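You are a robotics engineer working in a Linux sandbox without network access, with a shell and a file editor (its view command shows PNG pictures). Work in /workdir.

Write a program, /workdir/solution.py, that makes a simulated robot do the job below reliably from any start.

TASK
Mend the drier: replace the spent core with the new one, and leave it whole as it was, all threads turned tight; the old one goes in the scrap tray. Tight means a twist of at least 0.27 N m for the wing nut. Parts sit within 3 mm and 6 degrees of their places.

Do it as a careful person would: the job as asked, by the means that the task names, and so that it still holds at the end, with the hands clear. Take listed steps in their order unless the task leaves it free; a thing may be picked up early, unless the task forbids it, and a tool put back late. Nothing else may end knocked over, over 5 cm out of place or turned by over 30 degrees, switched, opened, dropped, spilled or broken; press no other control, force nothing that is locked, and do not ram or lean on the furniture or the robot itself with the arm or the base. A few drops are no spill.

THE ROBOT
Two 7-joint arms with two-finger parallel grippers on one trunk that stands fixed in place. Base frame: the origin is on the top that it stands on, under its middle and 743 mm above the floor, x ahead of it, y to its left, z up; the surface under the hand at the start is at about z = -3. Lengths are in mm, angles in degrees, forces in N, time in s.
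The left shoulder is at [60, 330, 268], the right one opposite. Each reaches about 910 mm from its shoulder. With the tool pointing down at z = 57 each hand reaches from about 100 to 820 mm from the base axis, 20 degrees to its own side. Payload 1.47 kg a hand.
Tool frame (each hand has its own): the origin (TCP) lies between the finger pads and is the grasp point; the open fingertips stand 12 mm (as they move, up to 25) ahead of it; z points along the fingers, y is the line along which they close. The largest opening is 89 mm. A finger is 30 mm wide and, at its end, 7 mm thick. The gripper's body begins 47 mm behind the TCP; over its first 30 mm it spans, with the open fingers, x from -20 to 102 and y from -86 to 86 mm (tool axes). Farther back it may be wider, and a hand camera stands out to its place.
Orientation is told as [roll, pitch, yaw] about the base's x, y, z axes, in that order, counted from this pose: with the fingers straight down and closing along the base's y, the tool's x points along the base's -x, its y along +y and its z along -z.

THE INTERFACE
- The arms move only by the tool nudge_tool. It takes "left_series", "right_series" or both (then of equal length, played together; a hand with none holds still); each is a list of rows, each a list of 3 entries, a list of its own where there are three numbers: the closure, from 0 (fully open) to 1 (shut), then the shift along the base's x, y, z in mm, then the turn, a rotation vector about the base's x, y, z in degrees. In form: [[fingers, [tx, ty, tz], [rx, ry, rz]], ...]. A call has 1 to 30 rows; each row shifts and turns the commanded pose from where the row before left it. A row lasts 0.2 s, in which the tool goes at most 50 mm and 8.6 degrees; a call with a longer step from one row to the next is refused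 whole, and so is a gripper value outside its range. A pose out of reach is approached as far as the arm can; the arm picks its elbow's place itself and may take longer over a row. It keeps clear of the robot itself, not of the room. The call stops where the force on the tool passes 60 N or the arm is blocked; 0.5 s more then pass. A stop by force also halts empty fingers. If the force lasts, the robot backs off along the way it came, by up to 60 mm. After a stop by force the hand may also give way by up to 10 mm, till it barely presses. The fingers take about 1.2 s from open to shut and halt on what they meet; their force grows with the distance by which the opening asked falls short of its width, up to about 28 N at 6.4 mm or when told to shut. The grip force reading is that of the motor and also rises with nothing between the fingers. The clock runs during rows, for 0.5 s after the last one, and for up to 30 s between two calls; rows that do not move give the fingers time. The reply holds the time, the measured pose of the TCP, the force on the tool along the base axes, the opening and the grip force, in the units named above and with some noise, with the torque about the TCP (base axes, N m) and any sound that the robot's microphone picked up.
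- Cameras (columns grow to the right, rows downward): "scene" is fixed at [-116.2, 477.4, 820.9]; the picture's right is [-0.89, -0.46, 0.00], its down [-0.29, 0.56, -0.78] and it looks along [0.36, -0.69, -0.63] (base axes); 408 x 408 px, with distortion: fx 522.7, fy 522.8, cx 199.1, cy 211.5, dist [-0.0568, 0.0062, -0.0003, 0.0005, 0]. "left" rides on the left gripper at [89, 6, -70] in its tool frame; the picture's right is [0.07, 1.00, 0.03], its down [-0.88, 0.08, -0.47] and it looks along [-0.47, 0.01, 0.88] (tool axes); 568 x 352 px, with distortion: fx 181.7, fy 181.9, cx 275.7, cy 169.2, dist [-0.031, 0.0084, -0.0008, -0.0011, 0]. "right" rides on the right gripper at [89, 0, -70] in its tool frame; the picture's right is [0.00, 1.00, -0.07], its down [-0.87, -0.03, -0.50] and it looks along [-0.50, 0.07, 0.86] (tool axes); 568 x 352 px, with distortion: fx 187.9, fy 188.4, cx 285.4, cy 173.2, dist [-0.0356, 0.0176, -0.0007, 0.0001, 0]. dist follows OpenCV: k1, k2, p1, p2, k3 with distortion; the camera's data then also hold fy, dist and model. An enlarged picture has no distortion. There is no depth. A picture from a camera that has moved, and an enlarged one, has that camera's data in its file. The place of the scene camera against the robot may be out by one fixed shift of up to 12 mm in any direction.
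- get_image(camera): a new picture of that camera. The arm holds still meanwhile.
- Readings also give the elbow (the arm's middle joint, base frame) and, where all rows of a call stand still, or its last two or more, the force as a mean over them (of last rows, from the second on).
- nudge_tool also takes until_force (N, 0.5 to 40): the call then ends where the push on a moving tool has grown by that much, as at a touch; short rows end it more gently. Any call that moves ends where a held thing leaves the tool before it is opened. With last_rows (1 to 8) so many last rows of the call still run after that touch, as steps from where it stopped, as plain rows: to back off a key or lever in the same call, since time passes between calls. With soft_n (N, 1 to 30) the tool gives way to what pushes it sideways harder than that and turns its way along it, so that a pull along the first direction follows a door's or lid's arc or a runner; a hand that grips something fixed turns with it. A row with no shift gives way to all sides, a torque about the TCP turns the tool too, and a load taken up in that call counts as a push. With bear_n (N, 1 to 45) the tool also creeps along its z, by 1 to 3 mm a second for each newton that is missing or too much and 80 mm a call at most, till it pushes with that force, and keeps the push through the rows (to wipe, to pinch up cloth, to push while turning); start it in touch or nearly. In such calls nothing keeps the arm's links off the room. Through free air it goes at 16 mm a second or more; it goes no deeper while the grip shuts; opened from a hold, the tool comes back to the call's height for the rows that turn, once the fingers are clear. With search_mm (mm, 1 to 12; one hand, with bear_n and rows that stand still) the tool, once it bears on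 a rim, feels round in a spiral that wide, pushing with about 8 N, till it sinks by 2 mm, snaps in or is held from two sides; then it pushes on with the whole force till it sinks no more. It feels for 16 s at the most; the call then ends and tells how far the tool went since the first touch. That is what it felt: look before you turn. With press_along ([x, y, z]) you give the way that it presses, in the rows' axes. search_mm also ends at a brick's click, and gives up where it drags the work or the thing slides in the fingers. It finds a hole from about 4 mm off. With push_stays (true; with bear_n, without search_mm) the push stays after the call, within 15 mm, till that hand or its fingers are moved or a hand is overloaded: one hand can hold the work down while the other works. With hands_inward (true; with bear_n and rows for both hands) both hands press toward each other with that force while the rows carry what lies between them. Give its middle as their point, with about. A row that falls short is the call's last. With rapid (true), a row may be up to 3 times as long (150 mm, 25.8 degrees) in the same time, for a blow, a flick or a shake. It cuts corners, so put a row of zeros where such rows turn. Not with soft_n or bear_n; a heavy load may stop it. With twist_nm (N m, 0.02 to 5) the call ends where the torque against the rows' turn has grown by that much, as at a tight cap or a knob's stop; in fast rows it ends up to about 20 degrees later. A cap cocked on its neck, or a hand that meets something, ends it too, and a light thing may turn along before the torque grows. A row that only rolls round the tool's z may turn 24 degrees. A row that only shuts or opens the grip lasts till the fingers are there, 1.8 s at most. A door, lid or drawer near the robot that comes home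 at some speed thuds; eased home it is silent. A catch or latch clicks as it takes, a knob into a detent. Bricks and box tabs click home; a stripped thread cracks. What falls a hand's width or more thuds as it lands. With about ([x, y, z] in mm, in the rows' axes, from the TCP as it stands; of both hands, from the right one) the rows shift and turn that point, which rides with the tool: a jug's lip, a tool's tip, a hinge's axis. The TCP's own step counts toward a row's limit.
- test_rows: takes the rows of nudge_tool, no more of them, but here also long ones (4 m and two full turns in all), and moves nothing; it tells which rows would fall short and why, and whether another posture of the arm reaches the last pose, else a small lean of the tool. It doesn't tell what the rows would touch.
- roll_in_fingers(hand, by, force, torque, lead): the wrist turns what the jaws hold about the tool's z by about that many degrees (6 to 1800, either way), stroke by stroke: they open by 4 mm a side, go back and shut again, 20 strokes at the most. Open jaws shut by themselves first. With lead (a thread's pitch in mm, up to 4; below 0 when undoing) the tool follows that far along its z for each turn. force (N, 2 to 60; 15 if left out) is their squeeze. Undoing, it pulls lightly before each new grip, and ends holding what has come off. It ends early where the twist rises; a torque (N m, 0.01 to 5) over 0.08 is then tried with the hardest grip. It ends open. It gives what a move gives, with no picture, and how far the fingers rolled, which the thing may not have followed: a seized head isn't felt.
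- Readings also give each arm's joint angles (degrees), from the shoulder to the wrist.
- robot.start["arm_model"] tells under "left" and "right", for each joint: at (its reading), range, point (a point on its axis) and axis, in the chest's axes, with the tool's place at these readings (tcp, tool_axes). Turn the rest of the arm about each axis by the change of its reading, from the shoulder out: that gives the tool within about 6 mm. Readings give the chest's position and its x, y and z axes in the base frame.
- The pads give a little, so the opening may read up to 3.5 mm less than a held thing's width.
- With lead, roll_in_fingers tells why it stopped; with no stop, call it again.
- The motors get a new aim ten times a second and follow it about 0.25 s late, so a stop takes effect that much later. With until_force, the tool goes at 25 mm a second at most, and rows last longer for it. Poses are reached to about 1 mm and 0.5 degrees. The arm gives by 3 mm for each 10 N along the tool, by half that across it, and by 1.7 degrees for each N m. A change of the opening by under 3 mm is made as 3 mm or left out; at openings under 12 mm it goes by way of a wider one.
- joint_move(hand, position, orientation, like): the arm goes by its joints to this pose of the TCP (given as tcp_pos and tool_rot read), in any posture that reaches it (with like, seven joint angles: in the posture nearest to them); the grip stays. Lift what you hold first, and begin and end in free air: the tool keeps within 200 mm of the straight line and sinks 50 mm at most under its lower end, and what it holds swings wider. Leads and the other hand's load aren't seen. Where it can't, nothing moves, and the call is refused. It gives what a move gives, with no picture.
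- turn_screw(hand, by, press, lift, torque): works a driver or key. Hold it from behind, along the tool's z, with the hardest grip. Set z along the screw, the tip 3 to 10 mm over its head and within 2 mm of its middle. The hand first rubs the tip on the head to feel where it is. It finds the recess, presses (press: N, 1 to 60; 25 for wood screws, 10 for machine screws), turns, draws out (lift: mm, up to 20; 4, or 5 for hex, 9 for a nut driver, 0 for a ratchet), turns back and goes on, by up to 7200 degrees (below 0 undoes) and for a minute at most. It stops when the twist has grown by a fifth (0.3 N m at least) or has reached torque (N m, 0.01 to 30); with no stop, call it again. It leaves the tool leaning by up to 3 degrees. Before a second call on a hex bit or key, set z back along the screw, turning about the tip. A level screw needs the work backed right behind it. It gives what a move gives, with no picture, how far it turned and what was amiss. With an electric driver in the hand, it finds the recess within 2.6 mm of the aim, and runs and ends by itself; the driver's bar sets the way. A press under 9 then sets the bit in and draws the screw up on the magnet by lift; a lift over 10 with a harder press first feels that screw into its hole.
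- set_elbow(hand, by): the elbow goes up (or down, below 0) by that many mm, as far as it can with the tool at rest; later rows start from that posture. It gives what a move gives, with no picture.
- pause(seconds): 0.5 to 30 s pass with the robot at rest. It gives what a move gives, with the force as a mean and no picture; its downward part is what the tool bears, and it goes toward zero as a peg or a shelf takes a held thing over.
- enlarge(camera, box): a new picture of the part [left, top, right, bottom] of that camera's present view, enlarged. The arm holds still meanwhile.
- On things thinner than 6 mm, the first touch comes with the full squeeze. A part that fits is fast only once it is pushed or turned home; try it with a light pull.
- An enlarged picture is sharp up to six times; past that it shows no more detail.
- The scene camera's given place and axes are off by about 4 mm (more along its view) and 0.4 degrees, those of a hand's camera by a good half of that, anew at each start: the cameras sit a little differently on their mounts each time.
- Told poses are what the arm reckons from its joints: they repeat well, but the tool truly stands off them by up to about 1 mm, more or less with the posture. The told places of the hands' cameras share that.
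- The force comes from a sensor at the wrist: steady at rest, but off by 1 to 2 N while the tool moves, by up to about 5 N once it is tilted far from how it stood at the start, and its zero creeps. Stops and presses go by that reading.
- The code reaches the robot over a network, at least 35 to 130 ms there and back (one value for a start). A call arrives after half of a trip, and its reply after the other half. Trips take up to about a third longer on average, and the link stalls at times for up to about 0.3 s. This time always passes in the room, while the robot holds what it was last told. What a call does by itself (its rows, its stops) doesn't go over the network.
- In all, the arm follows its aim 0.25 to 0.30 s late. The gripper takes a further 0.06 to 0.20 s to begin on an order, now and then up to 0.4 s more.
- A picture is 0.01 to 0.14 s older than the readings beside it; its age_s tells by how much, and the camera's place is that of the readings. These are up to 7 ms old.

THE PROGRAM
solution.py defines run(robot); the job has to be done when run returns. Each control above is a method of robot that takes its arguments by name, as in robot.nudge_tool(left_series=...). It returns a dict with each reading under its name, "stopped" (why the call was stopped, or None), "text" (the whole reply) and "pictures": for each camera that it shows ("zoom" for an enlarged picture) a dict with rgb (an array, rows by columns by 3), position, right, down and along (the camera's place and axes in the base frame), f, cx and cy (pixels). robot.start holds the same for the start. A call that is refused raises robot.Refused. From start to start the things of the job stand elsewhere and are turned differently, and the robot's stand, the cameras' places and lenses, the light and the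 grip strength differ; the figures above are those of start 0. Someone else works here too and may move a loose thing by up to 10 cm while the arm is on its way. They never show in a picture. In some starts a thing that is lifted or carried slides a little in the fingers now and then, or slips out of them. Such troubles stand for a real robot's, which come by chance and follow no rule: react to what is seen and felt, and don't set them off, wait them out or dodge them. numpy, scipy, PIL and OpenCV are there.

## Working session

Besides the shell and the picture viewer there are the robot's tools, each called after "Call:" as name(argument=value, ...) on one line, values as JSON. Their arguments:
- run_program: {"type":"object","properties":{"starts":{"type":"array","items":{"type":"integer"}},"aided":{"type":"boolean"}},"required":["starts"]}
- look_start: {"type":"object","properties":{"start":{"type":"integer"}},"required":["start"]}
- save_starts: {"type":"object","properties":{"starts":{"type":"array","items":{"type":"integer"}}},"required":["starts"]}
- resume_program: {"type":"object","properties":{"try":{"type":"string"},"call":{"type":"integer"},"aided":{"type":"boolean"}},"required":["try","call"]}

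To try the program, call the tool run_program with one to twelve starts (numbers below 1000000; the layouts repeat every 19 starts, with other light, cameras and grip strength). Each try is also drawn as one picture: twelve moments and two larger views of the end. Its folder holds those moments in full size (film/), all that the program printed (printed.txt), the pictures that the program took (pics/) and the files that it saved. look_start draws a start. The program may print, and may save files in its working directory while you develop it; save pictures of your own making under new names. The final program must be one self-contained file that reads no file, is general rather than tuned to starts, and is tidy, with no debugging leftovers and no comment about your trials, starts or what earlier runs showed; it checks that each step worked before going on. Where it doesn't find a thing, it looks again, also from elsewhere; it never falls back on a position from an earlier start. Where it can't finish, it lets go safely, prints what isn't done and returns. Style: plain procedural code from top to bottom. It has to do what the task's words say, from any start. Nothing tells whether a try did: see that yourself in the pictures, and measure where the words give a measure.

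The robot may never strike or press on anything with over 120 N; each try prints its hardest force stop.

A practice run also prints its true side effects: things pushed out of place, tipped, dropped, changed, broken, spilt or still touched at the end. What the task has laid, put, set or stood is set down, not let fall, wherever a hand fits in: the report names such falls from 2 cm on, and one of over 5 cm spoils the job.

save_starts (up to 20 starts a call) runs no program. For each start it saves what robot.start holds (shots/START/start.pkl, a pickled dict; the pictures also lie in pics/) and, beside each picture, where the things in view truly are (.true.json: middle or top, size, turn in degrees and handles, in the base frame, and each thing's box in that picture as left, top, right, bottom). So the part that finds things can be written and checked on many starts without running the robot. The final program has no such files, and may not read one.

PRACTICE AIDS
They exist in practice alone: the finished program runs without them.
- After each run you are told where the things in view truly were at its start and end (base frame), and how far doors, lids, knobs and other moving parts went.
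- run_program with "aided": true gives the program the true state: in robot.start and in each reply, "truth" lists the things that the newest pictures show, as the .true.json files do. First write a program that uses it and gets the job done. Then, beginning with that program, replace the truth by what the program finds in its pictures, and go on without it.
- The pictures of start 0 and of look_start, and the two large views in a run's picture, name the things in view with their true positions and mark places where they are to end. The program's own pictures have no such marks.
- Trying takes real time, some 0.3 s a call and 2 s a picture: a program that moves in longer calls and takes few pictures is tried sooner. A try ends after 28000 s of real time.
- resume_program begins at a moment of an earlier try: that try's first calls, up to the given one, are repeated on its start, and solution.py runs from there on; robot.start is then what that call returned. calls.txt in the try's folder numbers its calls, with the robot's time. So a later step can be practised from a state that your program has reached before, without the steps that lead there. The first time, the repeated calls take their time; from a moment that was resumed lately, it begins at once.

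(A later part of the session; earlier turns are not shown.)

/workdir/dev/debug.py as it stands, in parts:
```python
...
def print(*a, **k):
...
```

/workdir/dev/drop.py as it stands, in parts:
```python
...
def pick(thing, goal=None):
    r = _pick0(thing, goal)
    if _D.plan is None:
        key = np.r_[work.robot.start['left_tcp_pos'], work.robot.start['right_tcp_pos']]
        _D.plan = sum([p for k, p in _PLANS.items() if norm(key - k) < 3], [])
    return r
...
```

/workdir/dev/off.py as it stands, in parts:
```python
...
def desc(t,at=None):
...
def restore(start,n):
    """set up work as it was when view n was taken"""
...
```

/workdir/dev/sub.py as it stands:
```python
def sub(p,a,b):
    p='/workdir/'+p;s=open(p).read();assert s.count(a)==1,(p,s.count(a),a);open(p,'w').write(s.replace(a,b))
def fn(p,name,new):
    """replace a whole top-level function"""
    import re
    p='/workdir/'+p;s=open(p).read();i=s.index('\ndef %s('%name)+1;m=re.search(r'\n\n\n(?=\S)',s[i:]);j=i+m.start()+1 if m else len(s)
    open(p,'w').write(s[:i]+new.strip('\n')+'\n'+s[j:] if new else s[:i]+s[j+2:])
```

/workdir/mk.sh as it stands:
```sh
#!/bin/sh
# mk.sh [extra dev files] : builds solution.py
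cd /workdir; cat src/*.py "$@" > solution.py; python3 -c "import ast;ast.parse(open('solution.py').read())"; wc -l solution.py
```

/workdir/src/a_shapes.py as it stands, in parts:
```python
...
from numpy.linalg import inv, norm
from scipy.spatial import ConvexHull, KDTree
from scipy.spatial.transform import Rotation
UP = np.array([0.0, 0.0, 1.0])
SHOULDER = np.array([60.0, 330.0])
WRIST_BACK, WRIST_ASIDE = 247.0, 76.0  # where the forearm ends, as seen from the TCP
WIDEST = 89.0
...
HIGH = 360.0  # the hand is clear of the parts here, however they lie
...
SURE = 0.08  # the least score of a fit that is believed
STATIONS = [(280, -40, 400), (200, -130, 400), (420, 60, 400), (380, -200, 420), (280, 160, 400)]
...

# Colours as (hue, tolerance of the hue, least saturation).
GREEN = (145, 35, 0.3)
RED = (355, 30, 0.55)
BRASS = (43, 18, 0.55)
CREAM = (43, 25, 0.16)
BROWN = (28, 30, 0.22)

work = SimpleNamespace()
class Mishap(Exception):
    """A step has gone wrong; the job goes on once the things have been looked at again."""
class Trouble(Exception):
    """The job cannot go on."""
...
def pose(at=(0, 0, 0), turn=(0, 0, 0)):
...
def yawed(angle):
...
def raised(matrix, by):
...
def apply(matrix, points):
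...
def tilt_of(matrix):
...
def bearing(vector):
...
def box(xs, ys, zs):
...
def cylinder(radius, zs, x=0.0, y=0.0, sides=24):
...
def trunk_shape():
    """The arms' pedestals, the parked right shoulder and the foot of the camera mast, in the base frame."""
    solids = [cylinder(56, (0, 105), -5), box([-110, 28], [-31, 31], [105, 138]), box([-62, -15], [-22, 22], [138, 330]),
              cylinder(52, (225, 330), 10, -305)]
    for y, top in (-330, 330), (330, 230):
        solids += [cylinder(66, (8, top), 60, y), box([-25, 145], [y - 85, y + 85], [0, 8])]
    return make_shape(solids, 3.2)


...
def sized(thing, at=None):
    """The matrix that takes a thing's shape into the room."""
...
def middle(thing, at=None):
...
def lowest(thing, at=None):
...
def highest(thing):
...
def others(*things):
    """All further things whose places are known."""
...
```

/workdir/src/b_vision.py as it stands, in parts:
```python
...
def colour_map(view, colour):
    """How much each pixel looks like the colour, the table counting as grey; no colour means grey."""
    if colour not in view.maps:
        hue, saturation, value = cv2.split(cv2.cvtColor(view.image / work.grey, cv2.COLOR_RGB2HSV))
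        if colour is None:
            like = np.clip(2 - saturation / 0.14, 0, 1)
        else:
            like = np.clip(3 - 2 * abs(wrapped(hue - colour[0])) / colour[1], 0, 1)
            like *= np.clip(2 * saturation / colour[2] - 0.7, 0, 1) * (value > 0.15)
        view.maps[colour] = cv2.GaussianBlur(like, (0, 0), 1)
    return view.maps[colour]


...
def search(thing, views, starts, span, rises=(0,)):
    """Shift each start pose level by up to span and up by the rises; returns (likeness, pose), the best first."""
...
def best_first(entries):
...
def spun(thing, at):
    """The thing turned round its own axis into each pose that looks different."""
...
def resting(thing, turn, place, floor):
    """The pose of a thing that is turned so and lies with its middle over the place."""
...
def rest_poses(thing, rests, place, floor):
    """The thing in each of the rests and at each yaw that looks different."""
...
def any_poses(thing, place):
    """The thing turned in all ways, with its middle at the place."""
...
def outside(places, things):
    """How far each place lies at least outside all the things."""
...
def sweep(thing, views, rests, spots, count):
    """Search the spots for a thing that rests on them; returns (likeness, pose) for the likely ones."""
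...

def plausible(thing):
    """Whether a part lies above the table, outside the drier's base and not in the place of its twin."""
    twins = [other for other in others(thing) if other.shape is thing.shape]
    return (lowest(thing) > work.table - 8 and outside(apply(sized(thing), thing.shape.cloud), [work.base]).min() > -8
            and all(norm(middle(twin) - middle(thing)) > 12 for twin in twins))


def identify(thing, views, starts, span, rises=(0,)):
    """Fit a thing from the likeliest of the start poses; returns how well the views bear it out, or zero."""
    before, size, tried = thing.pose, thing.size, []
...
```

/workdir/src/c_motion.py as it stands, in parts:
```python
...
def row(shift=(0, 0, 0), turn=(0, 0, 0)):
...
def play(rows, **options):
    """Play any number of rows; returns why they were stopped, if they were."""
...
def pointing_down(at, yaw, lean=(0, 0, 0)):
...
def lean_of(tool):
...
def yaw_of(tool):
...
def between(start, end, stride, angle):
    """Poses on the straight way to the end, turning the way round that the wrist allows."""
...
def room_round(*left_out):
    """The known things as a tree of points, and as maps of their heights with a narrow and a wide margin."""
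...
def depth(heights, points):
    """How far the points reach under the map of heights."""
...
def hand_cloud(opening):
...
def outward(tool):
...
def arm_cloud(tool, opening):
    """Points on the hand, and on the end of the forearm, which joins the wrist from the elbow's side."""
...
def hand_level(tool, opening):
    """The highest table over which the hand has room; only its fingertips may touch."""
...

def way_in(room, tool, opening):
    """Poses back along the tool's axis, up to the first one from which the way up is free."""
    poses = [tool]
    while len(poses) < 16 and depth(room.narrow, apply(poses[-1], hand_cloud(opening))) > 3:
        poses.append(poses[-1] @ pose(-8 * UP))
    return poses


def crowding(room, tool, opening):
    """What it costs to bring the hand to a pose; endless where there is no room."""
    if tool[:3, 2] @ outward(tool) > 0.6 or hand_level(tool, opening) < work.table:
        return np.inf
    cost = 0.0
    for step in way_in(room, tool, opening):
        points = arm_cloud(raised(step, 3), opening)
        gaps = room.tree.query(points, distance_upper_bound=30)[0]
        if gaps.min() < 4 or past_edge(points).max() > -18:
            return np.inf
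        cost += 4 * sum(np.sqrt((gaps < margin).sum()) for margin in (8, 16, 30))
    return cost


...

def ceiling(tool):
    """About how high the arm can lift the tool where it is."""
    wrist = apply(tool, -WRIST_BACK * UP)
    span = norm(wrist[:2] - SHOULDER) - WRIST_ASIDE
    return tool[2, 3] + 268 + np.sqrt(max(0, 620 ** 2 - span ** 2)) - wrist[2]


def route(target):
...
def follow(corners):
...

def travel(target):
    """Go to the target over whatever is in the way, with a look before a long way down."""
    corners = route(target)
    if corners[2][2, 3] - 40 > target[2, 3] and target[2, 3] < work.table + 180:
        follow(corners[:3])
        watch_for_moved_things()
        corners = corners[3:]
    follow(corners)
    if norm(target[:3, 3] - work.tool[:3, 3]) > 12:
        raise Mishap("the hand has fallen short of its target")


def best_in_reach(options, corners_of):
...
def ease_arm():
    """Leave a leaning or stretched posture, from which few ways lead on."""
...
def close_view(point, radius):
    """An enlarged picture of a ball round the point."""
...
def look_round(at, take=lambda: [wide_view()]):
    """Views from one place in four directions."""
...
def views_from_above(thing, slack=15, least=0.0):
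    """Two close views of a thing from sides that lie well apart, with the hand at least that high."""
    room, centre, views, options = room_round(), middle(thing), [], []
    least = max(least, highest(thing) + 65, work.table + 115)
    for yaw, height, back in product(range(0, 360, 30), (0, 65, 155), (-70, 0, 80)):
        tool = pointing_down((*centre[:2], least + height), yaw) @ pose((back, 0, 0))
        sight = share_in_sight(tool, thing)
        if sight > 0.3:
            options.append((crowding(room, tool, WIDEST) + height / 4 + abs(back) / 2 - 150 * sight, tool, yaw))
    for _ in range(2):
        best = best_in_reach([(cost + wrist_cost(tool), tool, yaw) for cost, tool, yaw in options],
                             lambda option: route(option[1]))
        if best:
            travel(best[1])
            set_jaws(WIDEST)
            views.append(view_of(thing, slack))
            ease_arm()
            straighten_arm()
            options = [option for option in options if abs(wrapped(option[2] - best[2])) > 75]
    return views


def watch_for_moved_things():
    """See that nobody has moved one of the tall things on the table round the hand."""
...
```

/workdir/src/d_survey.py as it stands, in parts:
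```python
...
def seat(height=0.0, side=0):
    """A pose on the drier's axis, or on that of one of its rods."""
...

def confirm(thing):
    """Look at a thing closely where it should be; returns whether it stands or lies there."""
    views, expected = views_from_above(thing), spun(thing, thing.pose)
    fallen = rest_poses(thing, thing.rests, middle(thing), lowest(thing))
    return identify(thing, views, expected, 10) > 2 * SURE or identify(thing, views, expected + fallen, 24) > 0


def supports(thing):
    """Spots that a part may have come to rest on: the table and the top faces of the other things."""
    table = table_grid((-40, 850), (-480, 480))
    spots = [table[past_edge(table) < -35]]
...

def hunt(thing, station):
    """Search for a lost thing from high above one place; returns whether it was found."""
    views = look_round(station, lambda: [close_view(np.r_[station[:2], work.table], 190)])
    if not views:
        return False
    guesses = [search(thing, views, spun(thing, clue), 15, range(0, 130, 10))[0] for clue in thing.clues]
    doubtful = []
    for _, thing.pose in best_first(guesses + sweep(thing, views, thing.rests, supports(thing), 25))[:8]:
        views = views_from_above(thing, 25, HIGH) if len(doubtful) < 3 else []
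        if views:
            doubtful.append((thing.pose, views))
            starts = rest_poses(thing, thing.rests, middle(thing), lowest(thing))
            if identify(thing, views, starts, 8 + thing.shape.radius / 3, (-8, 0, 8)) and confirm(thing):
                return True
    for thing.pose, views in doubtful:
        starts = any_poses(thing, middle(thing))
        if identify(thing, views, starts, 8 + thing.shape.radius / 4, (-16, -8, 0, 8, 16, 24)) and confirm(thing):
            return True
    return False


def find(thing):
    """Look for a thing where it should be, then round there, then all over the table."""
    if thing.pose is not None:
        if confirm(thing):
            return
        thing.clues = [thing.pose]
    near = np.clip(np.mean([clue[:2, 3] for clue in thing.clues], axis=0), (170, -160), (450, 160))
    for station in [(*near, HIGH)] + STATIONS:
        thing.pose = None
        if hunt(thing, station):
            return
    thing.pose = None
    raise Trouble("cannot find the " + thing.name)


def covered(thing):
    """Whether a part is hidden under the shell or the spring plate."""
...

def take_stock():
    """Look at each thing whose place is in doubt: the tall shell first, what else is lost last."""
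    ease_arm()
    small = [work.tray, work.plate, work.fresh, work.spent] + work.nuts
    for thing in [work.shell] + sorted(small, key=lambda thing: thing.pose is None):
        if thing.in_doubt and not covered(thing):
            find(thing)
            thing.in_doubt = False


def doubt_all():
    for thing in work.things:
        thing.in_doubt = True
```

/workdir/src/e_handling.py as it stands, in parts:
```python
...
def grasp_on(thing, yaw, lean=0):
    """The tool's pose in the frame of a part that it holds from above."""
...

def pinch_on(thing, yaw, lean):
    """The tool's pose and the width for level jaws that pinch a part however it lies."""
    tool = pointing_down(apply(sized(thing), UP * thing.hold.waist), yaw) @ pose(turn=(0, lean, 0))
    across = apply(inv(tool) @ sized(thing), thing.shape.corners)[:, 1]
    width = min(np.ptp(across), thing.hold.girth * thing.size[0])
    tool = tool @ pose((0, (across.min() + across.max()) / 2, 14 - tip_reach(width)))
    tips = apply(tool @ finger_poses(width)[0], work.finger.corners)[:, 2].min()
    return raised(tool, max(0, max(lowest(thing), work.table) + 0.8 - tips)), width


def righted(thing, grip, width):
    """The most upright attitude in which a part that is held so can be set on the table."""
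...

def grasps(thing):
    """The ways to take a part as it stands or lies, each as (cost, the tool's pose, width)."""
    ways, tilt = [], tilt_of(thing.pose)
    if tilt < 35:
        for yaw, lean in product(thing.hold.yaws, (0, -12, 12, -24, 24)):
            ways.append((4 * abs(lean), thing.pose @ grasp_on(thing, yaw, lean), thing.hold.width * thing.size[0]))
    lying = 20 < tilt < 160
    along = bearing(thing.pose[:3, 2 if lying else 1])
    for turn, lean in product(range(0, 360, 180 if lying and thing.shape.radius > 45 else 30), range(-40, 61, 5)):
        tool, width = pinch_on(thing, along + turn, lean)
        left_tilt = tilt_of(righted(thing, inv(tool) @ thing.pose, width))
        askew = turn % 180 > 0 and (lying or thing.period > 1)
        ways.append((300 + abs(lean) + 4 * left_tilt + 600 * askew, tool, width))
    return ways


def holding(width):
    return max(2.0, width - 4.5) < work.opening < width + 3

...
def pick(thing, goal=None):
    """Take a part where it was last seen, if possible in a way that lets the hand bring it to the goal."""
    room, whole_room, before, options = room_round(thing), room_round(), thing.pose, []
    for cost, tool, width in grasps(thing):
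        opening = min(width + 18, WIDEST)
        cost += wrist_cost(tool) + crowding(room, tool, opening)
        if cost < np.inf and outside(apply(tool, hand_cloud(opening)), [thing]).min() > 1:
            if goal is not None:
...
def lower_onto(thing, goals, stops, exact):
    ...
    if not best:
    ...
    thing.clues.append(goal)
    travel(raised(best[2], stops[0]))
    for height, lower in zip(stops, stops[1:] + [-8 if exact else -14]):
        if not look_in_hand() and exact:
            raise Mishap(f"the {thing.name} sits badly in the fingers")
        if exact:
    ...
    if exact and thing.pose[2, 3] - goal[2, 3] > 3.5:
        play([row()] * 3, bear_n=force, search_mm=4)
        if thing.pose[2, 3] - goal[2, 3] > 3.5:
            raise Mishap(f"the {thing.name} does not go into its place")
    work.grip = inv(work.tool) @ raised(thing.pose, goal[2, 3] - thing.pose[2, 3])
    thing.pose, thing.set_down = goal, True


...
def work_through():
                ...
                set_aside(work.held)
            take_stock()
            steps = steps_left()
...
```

View /tmp/a.png

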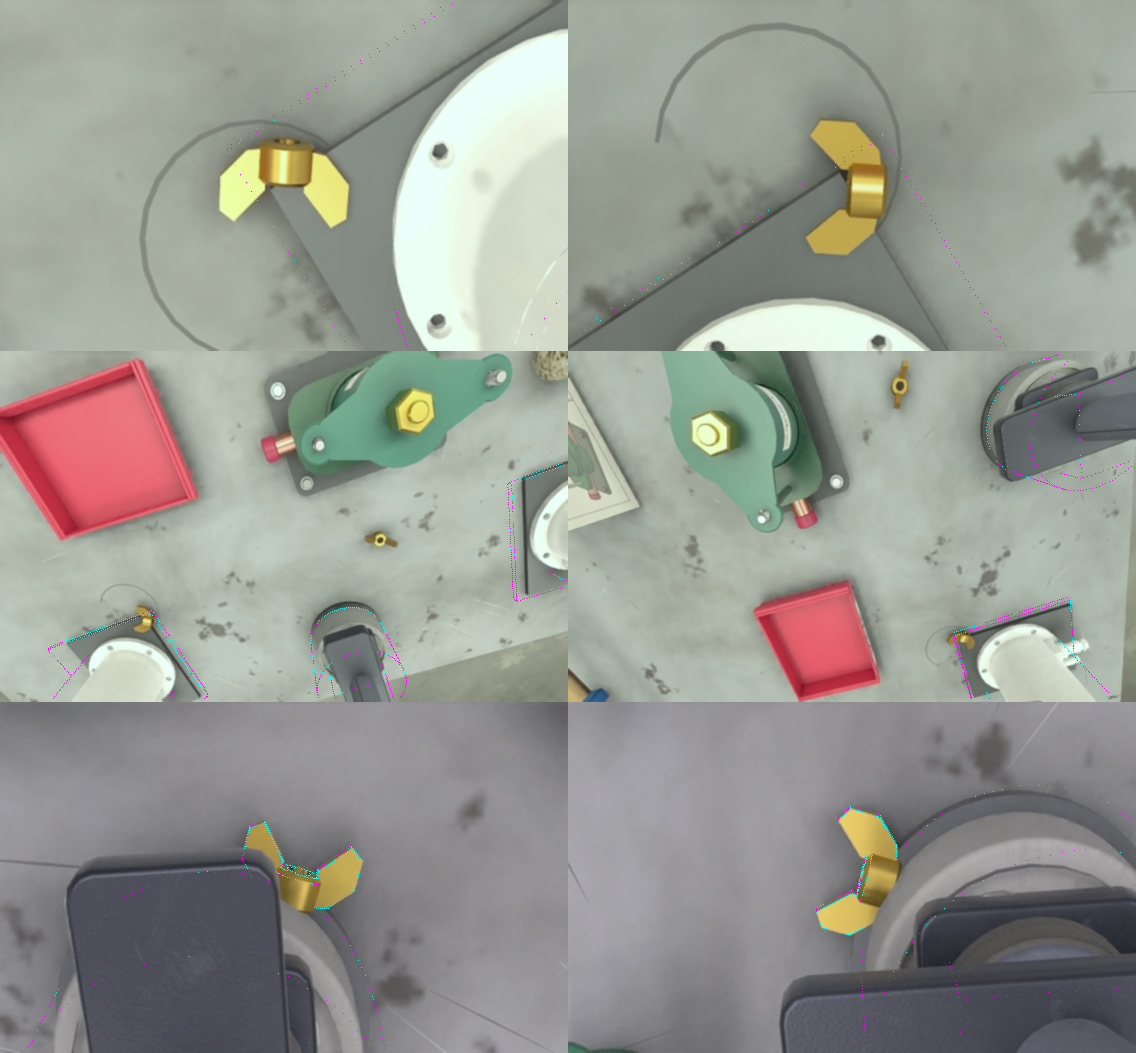

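```bash
cd /workdir && W=260 ./lg.sh 8 900 1100 | grep " x \|PRINT" | head -6; cat > /tmp/p3.py <<'EOF'
exec(open('/workdir/dev/sub.py').read())
sub('src/a_shapes.py','''# Colours as (hue, tolerance of the hue, least saturation).
GREEN = (145, 35, 0.3)
RED = (355, 30, 0.55)
BRASS = (43, 18, 0.55)
CREAM = (43, 25, 0.16)
BROWN = (28, 30, 0.22)
''','''# Colours as (hue, tolerance of the hue, least saturation, most saturation).
GREEN = (145, 35, 0.3, 1)
RED = (355, 30, 0.55, 1)
BRASS = (43, 18, 0.55, 1)
CREAM = (43, 25, 0.16, 0.5)
BROWN = (28, 28, 0.22, 0.5)
''')
sub('src/b_vision.py','''            like *= np.clip(2 * saturation / colour[2] - 0.7, 0, 1) * (value > 0.15)
''','''            like *= np.clip(2 * saturation / colour[2] - 0.7, 0, 1) * np.clip(1 + 8 * (colour[3] - saturation), 0, 1)
            like *= value > 0.15
''')
sub('src/a_shapes.py','''    for y, top in (-330, 330), (330, 230):
        solids += [cylinder(66, (8, top), 60, y), box([-25, 145], [y - 85, y + 85], [0, 8])]
''','''    solids += [cylinder(66, (0, top), 60, y) for y, top in ((-330, 330), (330, 230))]
''')
sub('src/a_shapes.py','from scipy.spatial import ConvexHull','from scipy.ndimage import maximum_filter1d\nfrom scipy.spatial import ConvexHull')
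fn('src/c_motion.py','route','''
def arch(room, start, end):
    """The corners of a taut way over the room: low with a part in the hand, and high without."""
    steps = [start] + between(start, end, 10, 6)
    load = apply(sized(work.held, work.grip), work.held.shape.cloud) if work.held else np.zeros((1, 3))
    needs = [step[2, 3] + 18 + depth(room.wide, np.vstack([arm_cloud(step, work.opening), apply(step, load)]))
             for step in steps]
    levels = np.maximum(maximum_filter1d(needs, 3), [step[2, 3] for step in steps])
    if not work.held:
        wish = max(*needs, end[2, 3], work.table + 190 * (norm((end - start)[:2, 3]) > 120))
        levels = np.maximum(levels, np.linspace(min(wish, ceiling(start)), min(wish, ceiling(end)), len(steps)))
    bends = [0]
    while bends[-1] < len(steps) - 1:
        ahead = np.arange(len(steps) - 1, bends[-1], -1)
        bends.append(ahead[((levels[ahead] - levels[bends[-1]] - 2) / (ahead - bends[-1])).argmax()])
    return [raised(steps[bend], levels[bend] - steps[bend][2, 3]) for bend in bends]


def route(target):
    """The corners of the way to a target: out, across and in. A part may go round a rod rather than over it."""
    room = room_round(work.held)
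    start, end = (way_in(room, tool, work.opening)[-1] for tool in (work.tool, target))
    ways = [arch(room, start, end)]
    for side in (-1, 1) if work.held else ():
        steps = between(start, end, 10, 6)
        gate = steps[len(steps) // 2]
        gate[:3, 3] = *apply(seat(), np.array([0, 100 * side, 0]))[:2], min(start[2, 3], end[2, 3])
        ways.append(arch(room, start, gate) + arch(room, gate, end))
    paths = [np.array(way)[:, :3, 3] for way in ways]
    costs = [path[:, 2].max() + 0.3 * norm(np.diff(path[:, :2], axis=0), axis=1).sum() for path in paths]
    return [start, *ways[np.argmin(costs)], end, target]
''')
fn('src/c_motion.py','travel','''
def travel(target):
    """Go to the target over whatever is in the way, with a look before a long way down."""
    corners = route(target)
    if corners[-3][2, 3] - 40 > target[2, 3] and target[2, 3] < work.table + 180:
        follow(corners[:-2])
        watch_for_moved_things()
        corners = corners[-2:]
    follow(corners)
    if norm(target[:3, 3] - work.tool[:3, 3]) > 12:
        raise Mishap("the hand has fallen short of its target")
''')
sub('src/c_motion.py','''    least = max(least, highest(thing) + 65, work.table + 115)
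    for yaw, height, back in product(range(0, 360, 30), (0, 65, 155), (-70, 0, 80)):
        tool = pointing_down((*centre[:2], least + height), yaw) @ pose((back, 0, 0))
''','''    least = max(least, highest(thing) + 65, work.table + 115)
    lean = np.interp(norm(centre[:2] - SHOULDER), (110, 240, 600, 750), (-30, 0, 0, 30))
    for yaw, height, back in product(range(0, 360, 30), (0, 65, 155), (-70, 0, 80)):
        tool = pointing_down(centre, yaw, lean * np.cross(outward(pose(centre)), UP))
        tool = tool @ pose((back, 0, centre[2] - least - height))
''')
fn('src/b_vision.py','plausible','''
def plausible(thing):
    """Whether a thing lies above the table, and not inside the drier's base, the tray's walls or its own twin."""
    cloud, twins = apply(sized(thing), thing.shape.cloud), [twin for twin in others(thing) if twin.shape is thing.shape]
    walls = [apply(sized(other), other.shape.cloud) for other in others(thing) if other is work.tray]
    return (lowest(thing) > work.table - 8 and outside(cloud, [work.base]).min() > -8
            and all(outside(wall, [thing]).min() > -8 for wall in walls)
            and all(norm(middle(twin) - middle(thing)) > 14 for twin in twins))
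''')
fn('src/d_survey.py','confirm','''
def confirm(thing):
    """Look at a thing closely where it should be; returns whether it stands or lies there."""
    thing.pose = raised(thing.pose, max(0, work.table - lowest(thing)))
    views, expected = views_from_above(thing), spun(thing, thing.pose)
    fallen = rest_poses(thing, thing.rests, middle(thing), lowest(thing))
    thing.in_doubt = not (identify(thing, views, expected, 10, (-4, 0, 4)) > 2 * SURE
                          or identify(thing, views, expected + fallen, 24, (-5, 0, 5)))
    return not thing.in_doubt
''')
fn('src/d_survey.py','hunt','''
def hunt(thing, station):
    """Search for a lost thing from high above one place; returns whether it was found."""
    views = look_round(station, lambda: [close_view(np.r_[station[:2], work.table], 190)])
    if not views:
        return False
    guesses = [search(thing, views, spun(thing, clue), 15, range(0, 130, 10))[0] for clue in thing.clues]
    doubtful = []
    for _, thing.pose in best_first(guesses + sweep(thing, views, thing.rests, supports(thing), 25))[:12]:
        new = all(norm(middle(thing) - middle(thing, at)) > 25 for at, _ in doubtful)
        views = views_from_above(thing, 25, HIGH) if len(doubtful) < 3 and new and plausible(thing) else []
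        if views:
            doubtful.append((thing.pose, views))
            starts = rest_poses(thing, thing.rests, middle(thing), lowest(thing))
            if identify(thing, views, starts, 8 + thing.shape.radius / 3, (-8, 0, 8)) and confirm(thing):
                return True
    for thing.pose, views in doubtful:
        starts = any_poses(thing, middle(thing))
        if identify(thing, views, starts, 8 + thing.shape.radius / 4, (-16, -8, 0, 8, 16, 24)) and confirm(thing):
            return True
    return False
''')
fn('src/d_survey.py','find','''
def find(thing):
    """Look for a lost thing round the places where it was last, then all over the table."""
    if thing.pose is not None:
        thing.clues = [thing.pose]
    near = np.clip(np.mean([clue[:2, 3] for clue in thing.clues], axis=0), (170, -160), (450, 160))
    for station in [(*near, HIGH)] + STATIONS:
        thing.pose = None
        if hunt(thing, station):
            return
    thing.pose = None
    raise Trouble("cannot find the " + thing.name)
''')
fn('src/d_survey.py','take_stock','''
def take_stock():
    """Look at each thing whose place is in doubt, the tall shell first; then search for those that are not there."""
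    ease_arm()
    for things in [work.shell], [work.tray, work.plate, work.fresh, work.spent] + work.nuts:
        for thing in things:
            if thing.in_doubt and thing.pose is not None and not covered(thing):
                confirm(thing)
        for thing in things:
            if thing.in_doubt and not covered(thing):
                find(thing)
''')
sub('src/e_handling.py','''    travel(raised(best[2], stops[0]))
''','''    travel(raised(best[2], stops[0]))
    if not exact:
        watch_for_moved_things()
''')
sub('src/e_handling.py','''        play([row()] * 3, bear_n=force, search_mm=4)
        if thing.pose[2, 3] - goal[2, 3] > 3.5:
            raise Mishap(f"the {thing.name} does not go into its place")
''','''        play([row()] * 3, bear_n=force, search_mm=4)
    if thing.pose[2, 3] - goal[2, 3] > (3.5 if exact else 22):
        raise Mishap(f"the {thing.name} does not go into its place")
''')
EOF
python3 /tmp/p3.py && ./mk.sh dev/debug.py dev/drop.py
```

```text
 906.0 PRINT Mishap: the hand cannot get at the wing nut.
 977.2 PRINT Mishap: the hand cannot get at the wing nut.
1048.9 PRINT Mishap: the hand cannot get at the wing nut.
1813 solution.py
```

```bash
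cd /workdir && cat > dev/h3.py <<'EOF'
exec(open('/workdir/dev/off.py').read())
def opts(thing):
    room=room_round(thing);O=[]
    for cost,tool,width in grasps(thing):
        op=min(width+18,WIDEST);c=crowding(room,tool,op)
        g=room.tree.query(arm_cloud(raised(tool,3),op))[0].min()
        O.append((cost+c,g,hand_level(tool,op)-work.table,tool[:3,2]@outward(tool),yaw_of(tool),*lean_of(tool)[:2],width,outside(apply(tool,hand_cloud(op)),[thing]).min()))
    O=np.array(O);print(desc(thing),np.isfinite(O[:,0]).sum());print(O[np.lexsort((-O[:,1],O[:,0]))][:5])
restore(8,130);opts(work.nuts[0]);opts(work.fresh)
restore(16,45);n=work.nuts[1];n.pose=resting(n,yawed(145)@pose(turn=(90,0,0)),np.array([135,264.,0]),work.table);print(identify(n,views(16,[43,44]),rest_poses(n,n.rests,middle(n),work.table),10));opts(n)
restore(9,101);n=work.nuts[0];n.pose=resting(n,yawed(145)@pose(turn=(113,0,0)),np.array([570,-215.,0]),work.table);opts(n)
import re
for s in ('019_start207','018_start196','019_start15'):
    L=open('runs/'+s+'/log.txt').read().split('\n');last=None
    for i,l in enumerate(L):
        if ' pick ->' in l: m=re.search(r'tool \[(.*?)\] yaw (\S+) .* wrist (\S+)',L[i+1]);last=(np.array(m[1].split(),float),float(m[2]),float(m[3]))
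        if 'look_in_hand' in l and last:
            p=restore(s,int(re.search(r' v(\d+)',l)[1]));tgt=work.tool;work.tool=pointing_down(last[0],last[1]);work.wrist=last[2];last=None
            t=time.time();R=route(tgt);print(work.held.name,'%.2f'%(time.time()-t),' '.join('(%d %d %d)'%tuple(c[:3,3]) for c in R))
EOF
python3 dev/h3.py
```

```text
wing nut [ 49.  -32.3  -0.9] foot -0.8 yaw 71.1 tilt 90.4 size [90.9 90.9 90.9] 0
[[   inf    2.1    4.1   -0.4  -48.9   26.4   23.    37.9    9.1]
 [   inf    1.6   -5.3   -0.2  161.1   13.    37.8   38.2    9.8]
 [   inf    1.6    3.6   -0.2  -18.9   16.2   47.3   38.2    9.8]
 [   inf    1.6    3.4   -0.4 -108.9   23.7   -8.1   23.9    7.5]
 [   inf    1.5    3.9   -0.5  -48.9   30.1   26.3   37.9    9.4]]
new core [ 113.4 -133.2   15.5] foot 14.7 yaw 128.1 tilt 88.9 size [90.9 90.9 90.9] 27
[[ 315.    37.    12.5    0.1 -142.    -9.2   11.8   48.3    9.7]
 [ 320.    33.4   11.4    0.2 -142.   -12.3   15.8   48.3    9.7]
 [ 326.    41.8   13.6    0.1 -142.    -6.2    7.9   48.3    9.7]
 [ 330.7   29.5   10.5    0.2 -142.   -15.4   19.7   48.3    9.7]
 [ 337.    44.    14.9    0.  -142.    -3.1    3.9   48.3    9.7]]
0.284043072233068
wing nut [135.2 264.3  -3.9] foot -3.3 yaw 144.7 tilt 92.9 size [99. 99. 99.] 15
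[[1335.6   13.5    3.5   -0.4  145.    14.4   20.5   26.6    8.9]
 [1342.9    8.6    3.3   -0.5  145.    17.2   24.6   26.6    9. ]
 [1343.2   14.     3.7   -0.3  145.    11.5   16.4   26.6    9. ]
 [1351.7   16.3    2.8   -0.8  -35.    31.6   45.    26.6    8.8]
 [1359.7   10.2    2.9   -0.8  -35.    28.7   40.9   26.6    8.6]]
wing nut [ 570.  -215.     4.9] foot 9.7 yaw 145.0 tilt 113.0 size [94.4 94.4 94.4] 0
[[   inf    3.1   -9.     0.4  -95.   -39.8    3.5   39.6    7.7]
 [   inf    2.9    1.9    0.4  -95.   -34.9    3.1   39.6    8.2]
 [   inf    2.3    4.5   -0.2 -155.   -12.7   27.2   39.6    8.5]
 [   inf    2.3    1.9   -0.2 -155.   -14.8   31.7   39.6    8.2]
 [   inf    2.1    3.6    0.2   55.   -45.1   31.5   39.6    9.7]]
shell 0.13 (215 -118 180) (215 -118 304) (280 -97 304) (391 -61 239) (474 -34 160) (474 -34 160) (474 -34 160)
spring plate 0.09 (216 -118 151) (216 -118 177) (158 -122 177) (144 -124 168) (116 -126 127) (116 -126 127) (125 -23 127) (130 24 56) (130 24 56) (130 24 56)
spent core 0.13 (215 -118 114) (215 -118 148) (269 -113 148) (288 -111 144) (297 -111 140) (306 -110 131) (315 -109 114) (315 -109 114) (333 -33 126) (360 79 126) (367 107 122) (367 107 122) (367 107 122)
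new core 0.10 (391 -137 71) (391 -137 90) (303 -127 139) (268 -123 148) (215 -118 148) (215 -118 144) (215 -118 144)
spring plate 0.10 (129 24 35) (129 24 53) (123 -51 127) (116 -126 127) (116 -126 127) (145 -123 169) (163 -121 178) (216 -116 178) (216 -116 172) (216 -116 172)
shell 0.12 (475 -36 138) (475 -36 156) (278 -97 304) (216 -117 311) (216 -117 311) (216 -117 311)
wing nut 0.14 (204 69 35) (204 69 52) (205 62 112) (211 -27 218) (215 -89 241) (219 -151 241) (220 -158 237) (221 -179 218) (221 -179 212) (221 -179 212)
wing nut 0.09 (264 38 35) (264 38 52) (236 -12 198) (228 -26 215) (225 -30 218) (210 -58 219) (210 -58 212) (210 -58 212)
wing nut 0.08 (360 176 21) (360 176 39) (383 160 44) (383 160 44) (383 160 44)
wing nut 0.08 (374 164 22) (374 164 41) (387 158 45) (387 158 45) (387 158 45)
wing nut 0.08 (377 164 24) (377 164 48) (395 153 50) (395 153 50) (395 153 50)
shell 0.08 (305 -5 182) (305 -5 306) (373 11 306) (489 39 162) (489 39 162) (489 39 162)
spring plate 0.08 (306 -5 153) (306 -5 179) (260 18 179) (244 26 171) (160 70 60) (160 70 60) (160 70 60)
spent core 0.12 (306 -6 114) (306 -6 149) (256 -1 149) (217 3 141) (207 4 114) (207 4 114) (232 169 127) (246 266 127) (251 295 122) (251 295 122) (251 295 122)
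new core 0.11 (260 -169 72) (260 -169 91) (246 -123 155) (243 -114 159) (226 -59 158) (207 4 113) (207 4 113) (222 2 140) (253 0 149) (306 -5 149) (306 -5 144) (306 -5 144)
spring plate 0.11 (161 69 36) (161 69 55) (246 25 170) (259 18 178) (305 -5 179) (305 -5 172) (305 -5 172)
shell 0.14 (491 39 140) (491 39 158) (370 10 305) (306 -5 314) (306 -5 314) (306 -5 314)
wing nut 0.16 (132 -9 30) (132 -9 79) (132 -10 79) (135 -34 44) (135 -34 44) (135 -34 44)
wing nut 0.10 (132 -23 35) (132 -23 54) (146 -27 114) (259 -55 211) (273 -58 220) (299 -65 220) (299 -65 214) (299 -65 214)
wing nut 0.12 (391 157 34) (391 157 53) (343 94 195) (336 85 209) (329 76 219) (312 54 219) (312 54 213) (312 54 213)
shell 0.09 (333 -103 187) (333 -103 313) (265 -88 313) (159 -65 166) (159 -65 166) (159 -65 166)
spring plate 0.12 (334 -104 158) (334 -104 185) (383 -78 185) (396 -70 176) (459 -35 62) (459 -35 62) (459 -35 62)
spent core 0.10 (334 -103 118) (334 -103 154) (393 -98 156) (433 -95 151) (433 -95 151) (421 121 125) (421 121 125) (421 121 125)
new core 0.15 (269 -251 121) (269 -251 137) (255 -217 153) (208 -108 195) (193 -74 204) (184 -54 204) (152 19 192) (149 26 189) (137 53 159) (135 60 148) (135 60 74) (135 60 74)
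new core 0.13 (131 56 75) (131 56 95) (136 48 212) (177 -19 244) (208 -70 244) (213 -79 238) (228 -104 212) (234 -112 187) (234 -112 120) (249 -111 145) (302 -107 172) (318 -105 172) (333 -104 154) (333 -104 149) (333 -104 149)
spring plate 0.09 (460 -35 38) (460 -35 57) (412 -62 151) (393 -72 175) (381 -78 183) (333 -105 184) (333 -105 177) (333 -105 177)
shell 0.13 (160 -67 145) (160 -67 163) (265 -89 314) (335 -104 319) (335 -104 319) (335 -104 319)
wing nut 0.16 (99 -192 37) (99 -192 56) (307 -169 225) (338 -166 225) (338 -166 219) (338 -166 219)
wing nut 0.11 (234 55 38) (234 55 57) (245 44 119) (248 41 128) (300 -12 217) (308 -20 227) (329 -41 227) (329 -41 220) (329 -41 220)
```

```bash
cd /workdir && cat > /tmp/p4.py <<'EOF'
exec(open('/workdir/dev/sub.py').read())
fn('src/c_motion.py','ceiling','''
def ceiling(tool):
    """About how high the arm can lift the tool where it is."""
    wrist = apply(tool, -WRIST_BACK * UP)
    spare = 620 ** 2 - (norm(wrist[:2] - SHOULDER) - WRIST_ASIDE) ** 2
    return tool[2, 3] + 268 + np.sign(spare) * np.sqrt(abs(spare)) - wrist[2]
''')
s=open('/workdir/src/c_motion.py').read()
i=s.index('def ceiling(');j=s.index('def arch(');c=s[i:j];s=s[:i]+s[j:];s=s.replace('def way_in(',c+'def way_in(');open('/workdir/src/c_motion.py','w').write(s)
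sub('src/c_motion.py','''or hand_level(tool, opening) < work.table:''','''or hand_level(tool, opening) < work.table or tool[2, 3] > ceiling(tool):''')
sub('src/e_handling.py','''def pinch_on(thing, yaw, lean):
    """The tool's pose and the width for level jaws that pinch a part however it lies."""''','''def pinch_on(thing, yaw, lean, aside):
    """The tool's pose and the width for level jaws that pinch a part however it lies, that far off their middle."""''')
sub('src/e_handling.py','pose((0, (across.min()','pose((aside, (across.min()')
fn('src/e_handling.py','grasps','''
def grasps(thing):
    """The ways to take a part as it stands or lies, the best first, each as (cost, the tool's pose, width, opening)."""
    ways, tilt, width = [], tilt_of(thing.pose), thing.hold.width * thing.size[0]
    if tilt < 35:
        for yaw, lean in product(thing.hold.yaws, (0, -12, 12, -24, 24)):
            ways.append((4 * abs(lean), thing.pose @ grasp_on(thing, yaw, lean), width, width + 18))
    lying = 20 < tilt < 160
    along = bearing(thing.pose[:3, 2 if lying else 1])
    turns = range(0, 360, 180 if lying and thing.shape.radius > 45 else 30)
    for turn, lean, aside in product(turns, range(-40, 61, 5), (0, -10, 10)):
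        tool, width = pinch_on(thing, along + turn, lean, aside)
        left_tilt = tilt_of(righted(thing, inv(tool) @ thing.pose, width))
        askew = turn % 180 > 0 and (lying or thing.period > 1)
        ways.append((300 + abs(lean) + 4 * left_tilt + 600 * askew + 30 * abs(aside), tool, width,
                     min(width + 18 - 0.8 * abs(aside), WIDEST)))
    return sorted(ways, key=lambda way: way[0])
''')
sub('src/e_handling.py','''    for cost, tool, width in grasps(thing):
        opening = min(width + 18, WIDEST)
''','''    for cost, tool, width, opening in grasps(thing):
        if sum(option[0] < cost for option in options) >= 30:
            break
''')
import pickle,re
plan={1:[('wing nut',1,'across',0.5),('spent core',1,'across',0.8),('spring plate',2,'across',0.5)],
2:[('wing nut',2,'across',0.2),('new core',1,'across',0.95)],
4:[('spring plate',1,'across',0.2),('spent core',1,'across',0.6)],6:[('wing nut',1,'across',0.8),('new core',1,'across',0.4)],
7:[('wing nut',1,'across',0.3),('shell',1,'across',0.6)],8:[('new core',1,'across',0.8),('spring plate',2,'across',0.95)],9:[('spent core',1,'across',0.1),('wing nut',3,'across',0.8)],
12:[('spring plate',1,'rise',20),('spring plate',2,'across',0.6),('spent core',1,'across',0.95)],14:[('wing nut',2,'across',0.6),('shell',2,'across',0.95)],15:[('new core',1,'across',0.3),('wing nut',4,'across',0.97)],16:[('spent core',1,'across',0.2),('shell',2,'across',0.4)],
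17:[('spring plate',1,'across',0.4),('shell',2,'rise',25),('wing nut',3,'across',0.5)]}
T={}
for s,p in plan.items():
    st=pickle.load(open('/workdir/shots/%d/start.pkl'%s,'rb'));T[tuple(st['left_tcp_pos'])+tuple(st['right_tcp_pos'])]=p
s=open('/workdir/dev/drop.py').read();open('/workdir/dev/drop.py','w').write(re.sub(r'_PLANS = .*','_PLANS = %r'%T,s))
EOF
python3 /tmp/p4.py && sed -i 's/for cost,tool,width in grasps(thing):/for cost,tool,width,op in grasps(thing):/; s/op=min(width+18,WIDEST);//' dev/h3.py && time python3 dev/h3.py | head -26 && ./mk.sh dev/debug.py dev/drop.py
```

```text
wing nut [ 49.  -32.3  -0.9] foot -0.8 yaw 71.1 tilt 90.4 size [90.9 90.9 90.9] 0
[[  inf   2.1   2.8  -0.2 -18.9  14.6  42.6  38.2   5.4]
 [  inf   2.1   3.7  -0.1 161.1   4.9  14.2  38.2   5.4]
 [  inf   2.1   3.1  -0.2 -18.9   9.7  28.4  38.2   5.4]
 [  inf   2.1   4.1  -0.4 -48.9  26.4  23.   37.9   9.1]
 [  inf   1.9   3.4   0.2  41.1  -9.9  11.3  32.1   5.5]]
new core [ 113.4 -133.2   15.5] foot 14.7 yaw 128.1 tilt 88.9 size [90.9 90.9 90.9] 77
[[ 315.    37.    12.5    0.1 -142.    -9.2   11.8   48.3    9.7]
 [ 320.    33.4   11.4    0.2 -142.   -12.3   15.8   48.3    9.7]
 [ 326.    41.8   13.6    0.1 -142.    -6.2    7.9   48.3    9.7]
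 [ 330.7   29.5   10.5    0.2 -142.   -15.4   19.7   48.3    9.7]
 [ 337.    44.    14.9    0.  -142.    -3.1    3.9   48.3    9.7]]
0.284043072233068
wing nut [135.2 264.3  -3.9] foot -3.3 yaw 144.7 tilt 92.9 size [99. 99. 99.] 41
[[1335.6   13.5    3.5   -0.4  145.    14.4   20.5   26.6    8.9]
 [1342.9    8.6    3.3   -0.5  145.    17.2   24.6   26.6    9. ]
 [1343.2   14.     3.7   -0.3  145.    11.5   16.4   26.6    9. ]
 [1351.7   16.3    2.8   -0.8  -35.    31.6   45.    26.6    8.8]
 [1359.7   10.2    2.9   -0.8  -35.    28.7   40.9   26.6    8.6]]
wing nut [ 570.  -215.     4.9] foot 9.7 yaw 145.0 tilt 113.0 size [94.4 94.4 94.4] 3
[[1552.4    4.1    2.7    0.6   85.   -59.8    5.2   39.6    5.5]
 [1586.3    4.5    2.8    0.5   85.   -54.8    4.8   39.6    5.9]
 [1686.7    4.2    3.4    0.3  -95.   -24.9    2.2   39.6    6. ]
 [   inf    3.7    3.3    0.3  -95.   -29.9    2.6   39.6    5.3]
 [   inf    3.1   -5.4    0.4  -95.   -39.8    3.5   39.6    7.7]]
shell 0.13 (215 -118 180) (215 -118 304) (280 -97 304) (391 -61 239) (474 -34 160) (474 -34 160) (474 -34 160)
1816 solution.py
real	1m35.852s
user	2m50.458s
sys	0m0.141s
```

```bash
cd /workdir && python3 -c "
exec(open('dev/sub.py').read())
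sub('src/a_shapes.py','cylinder(56, (0, 105), -5)','cylinder(51, (0, 105), -5)')
" && ./mk.sh dev/debug.py dev/drop.py && python3 -c "
exec(open('/workdir/dev/off.py').read())
restore(8,130)
for t in work.nuts[0],work.shell,work.fresh,work.plate:
    a=time.process_time();g=grasps(t);print(len(g),time.process_time()-a)
"
```

```text
1816 solution.py
756 1.3523867189999998
766 0.42322426600000007
126 0.17839614800000003
936 0.43184969599999956
```

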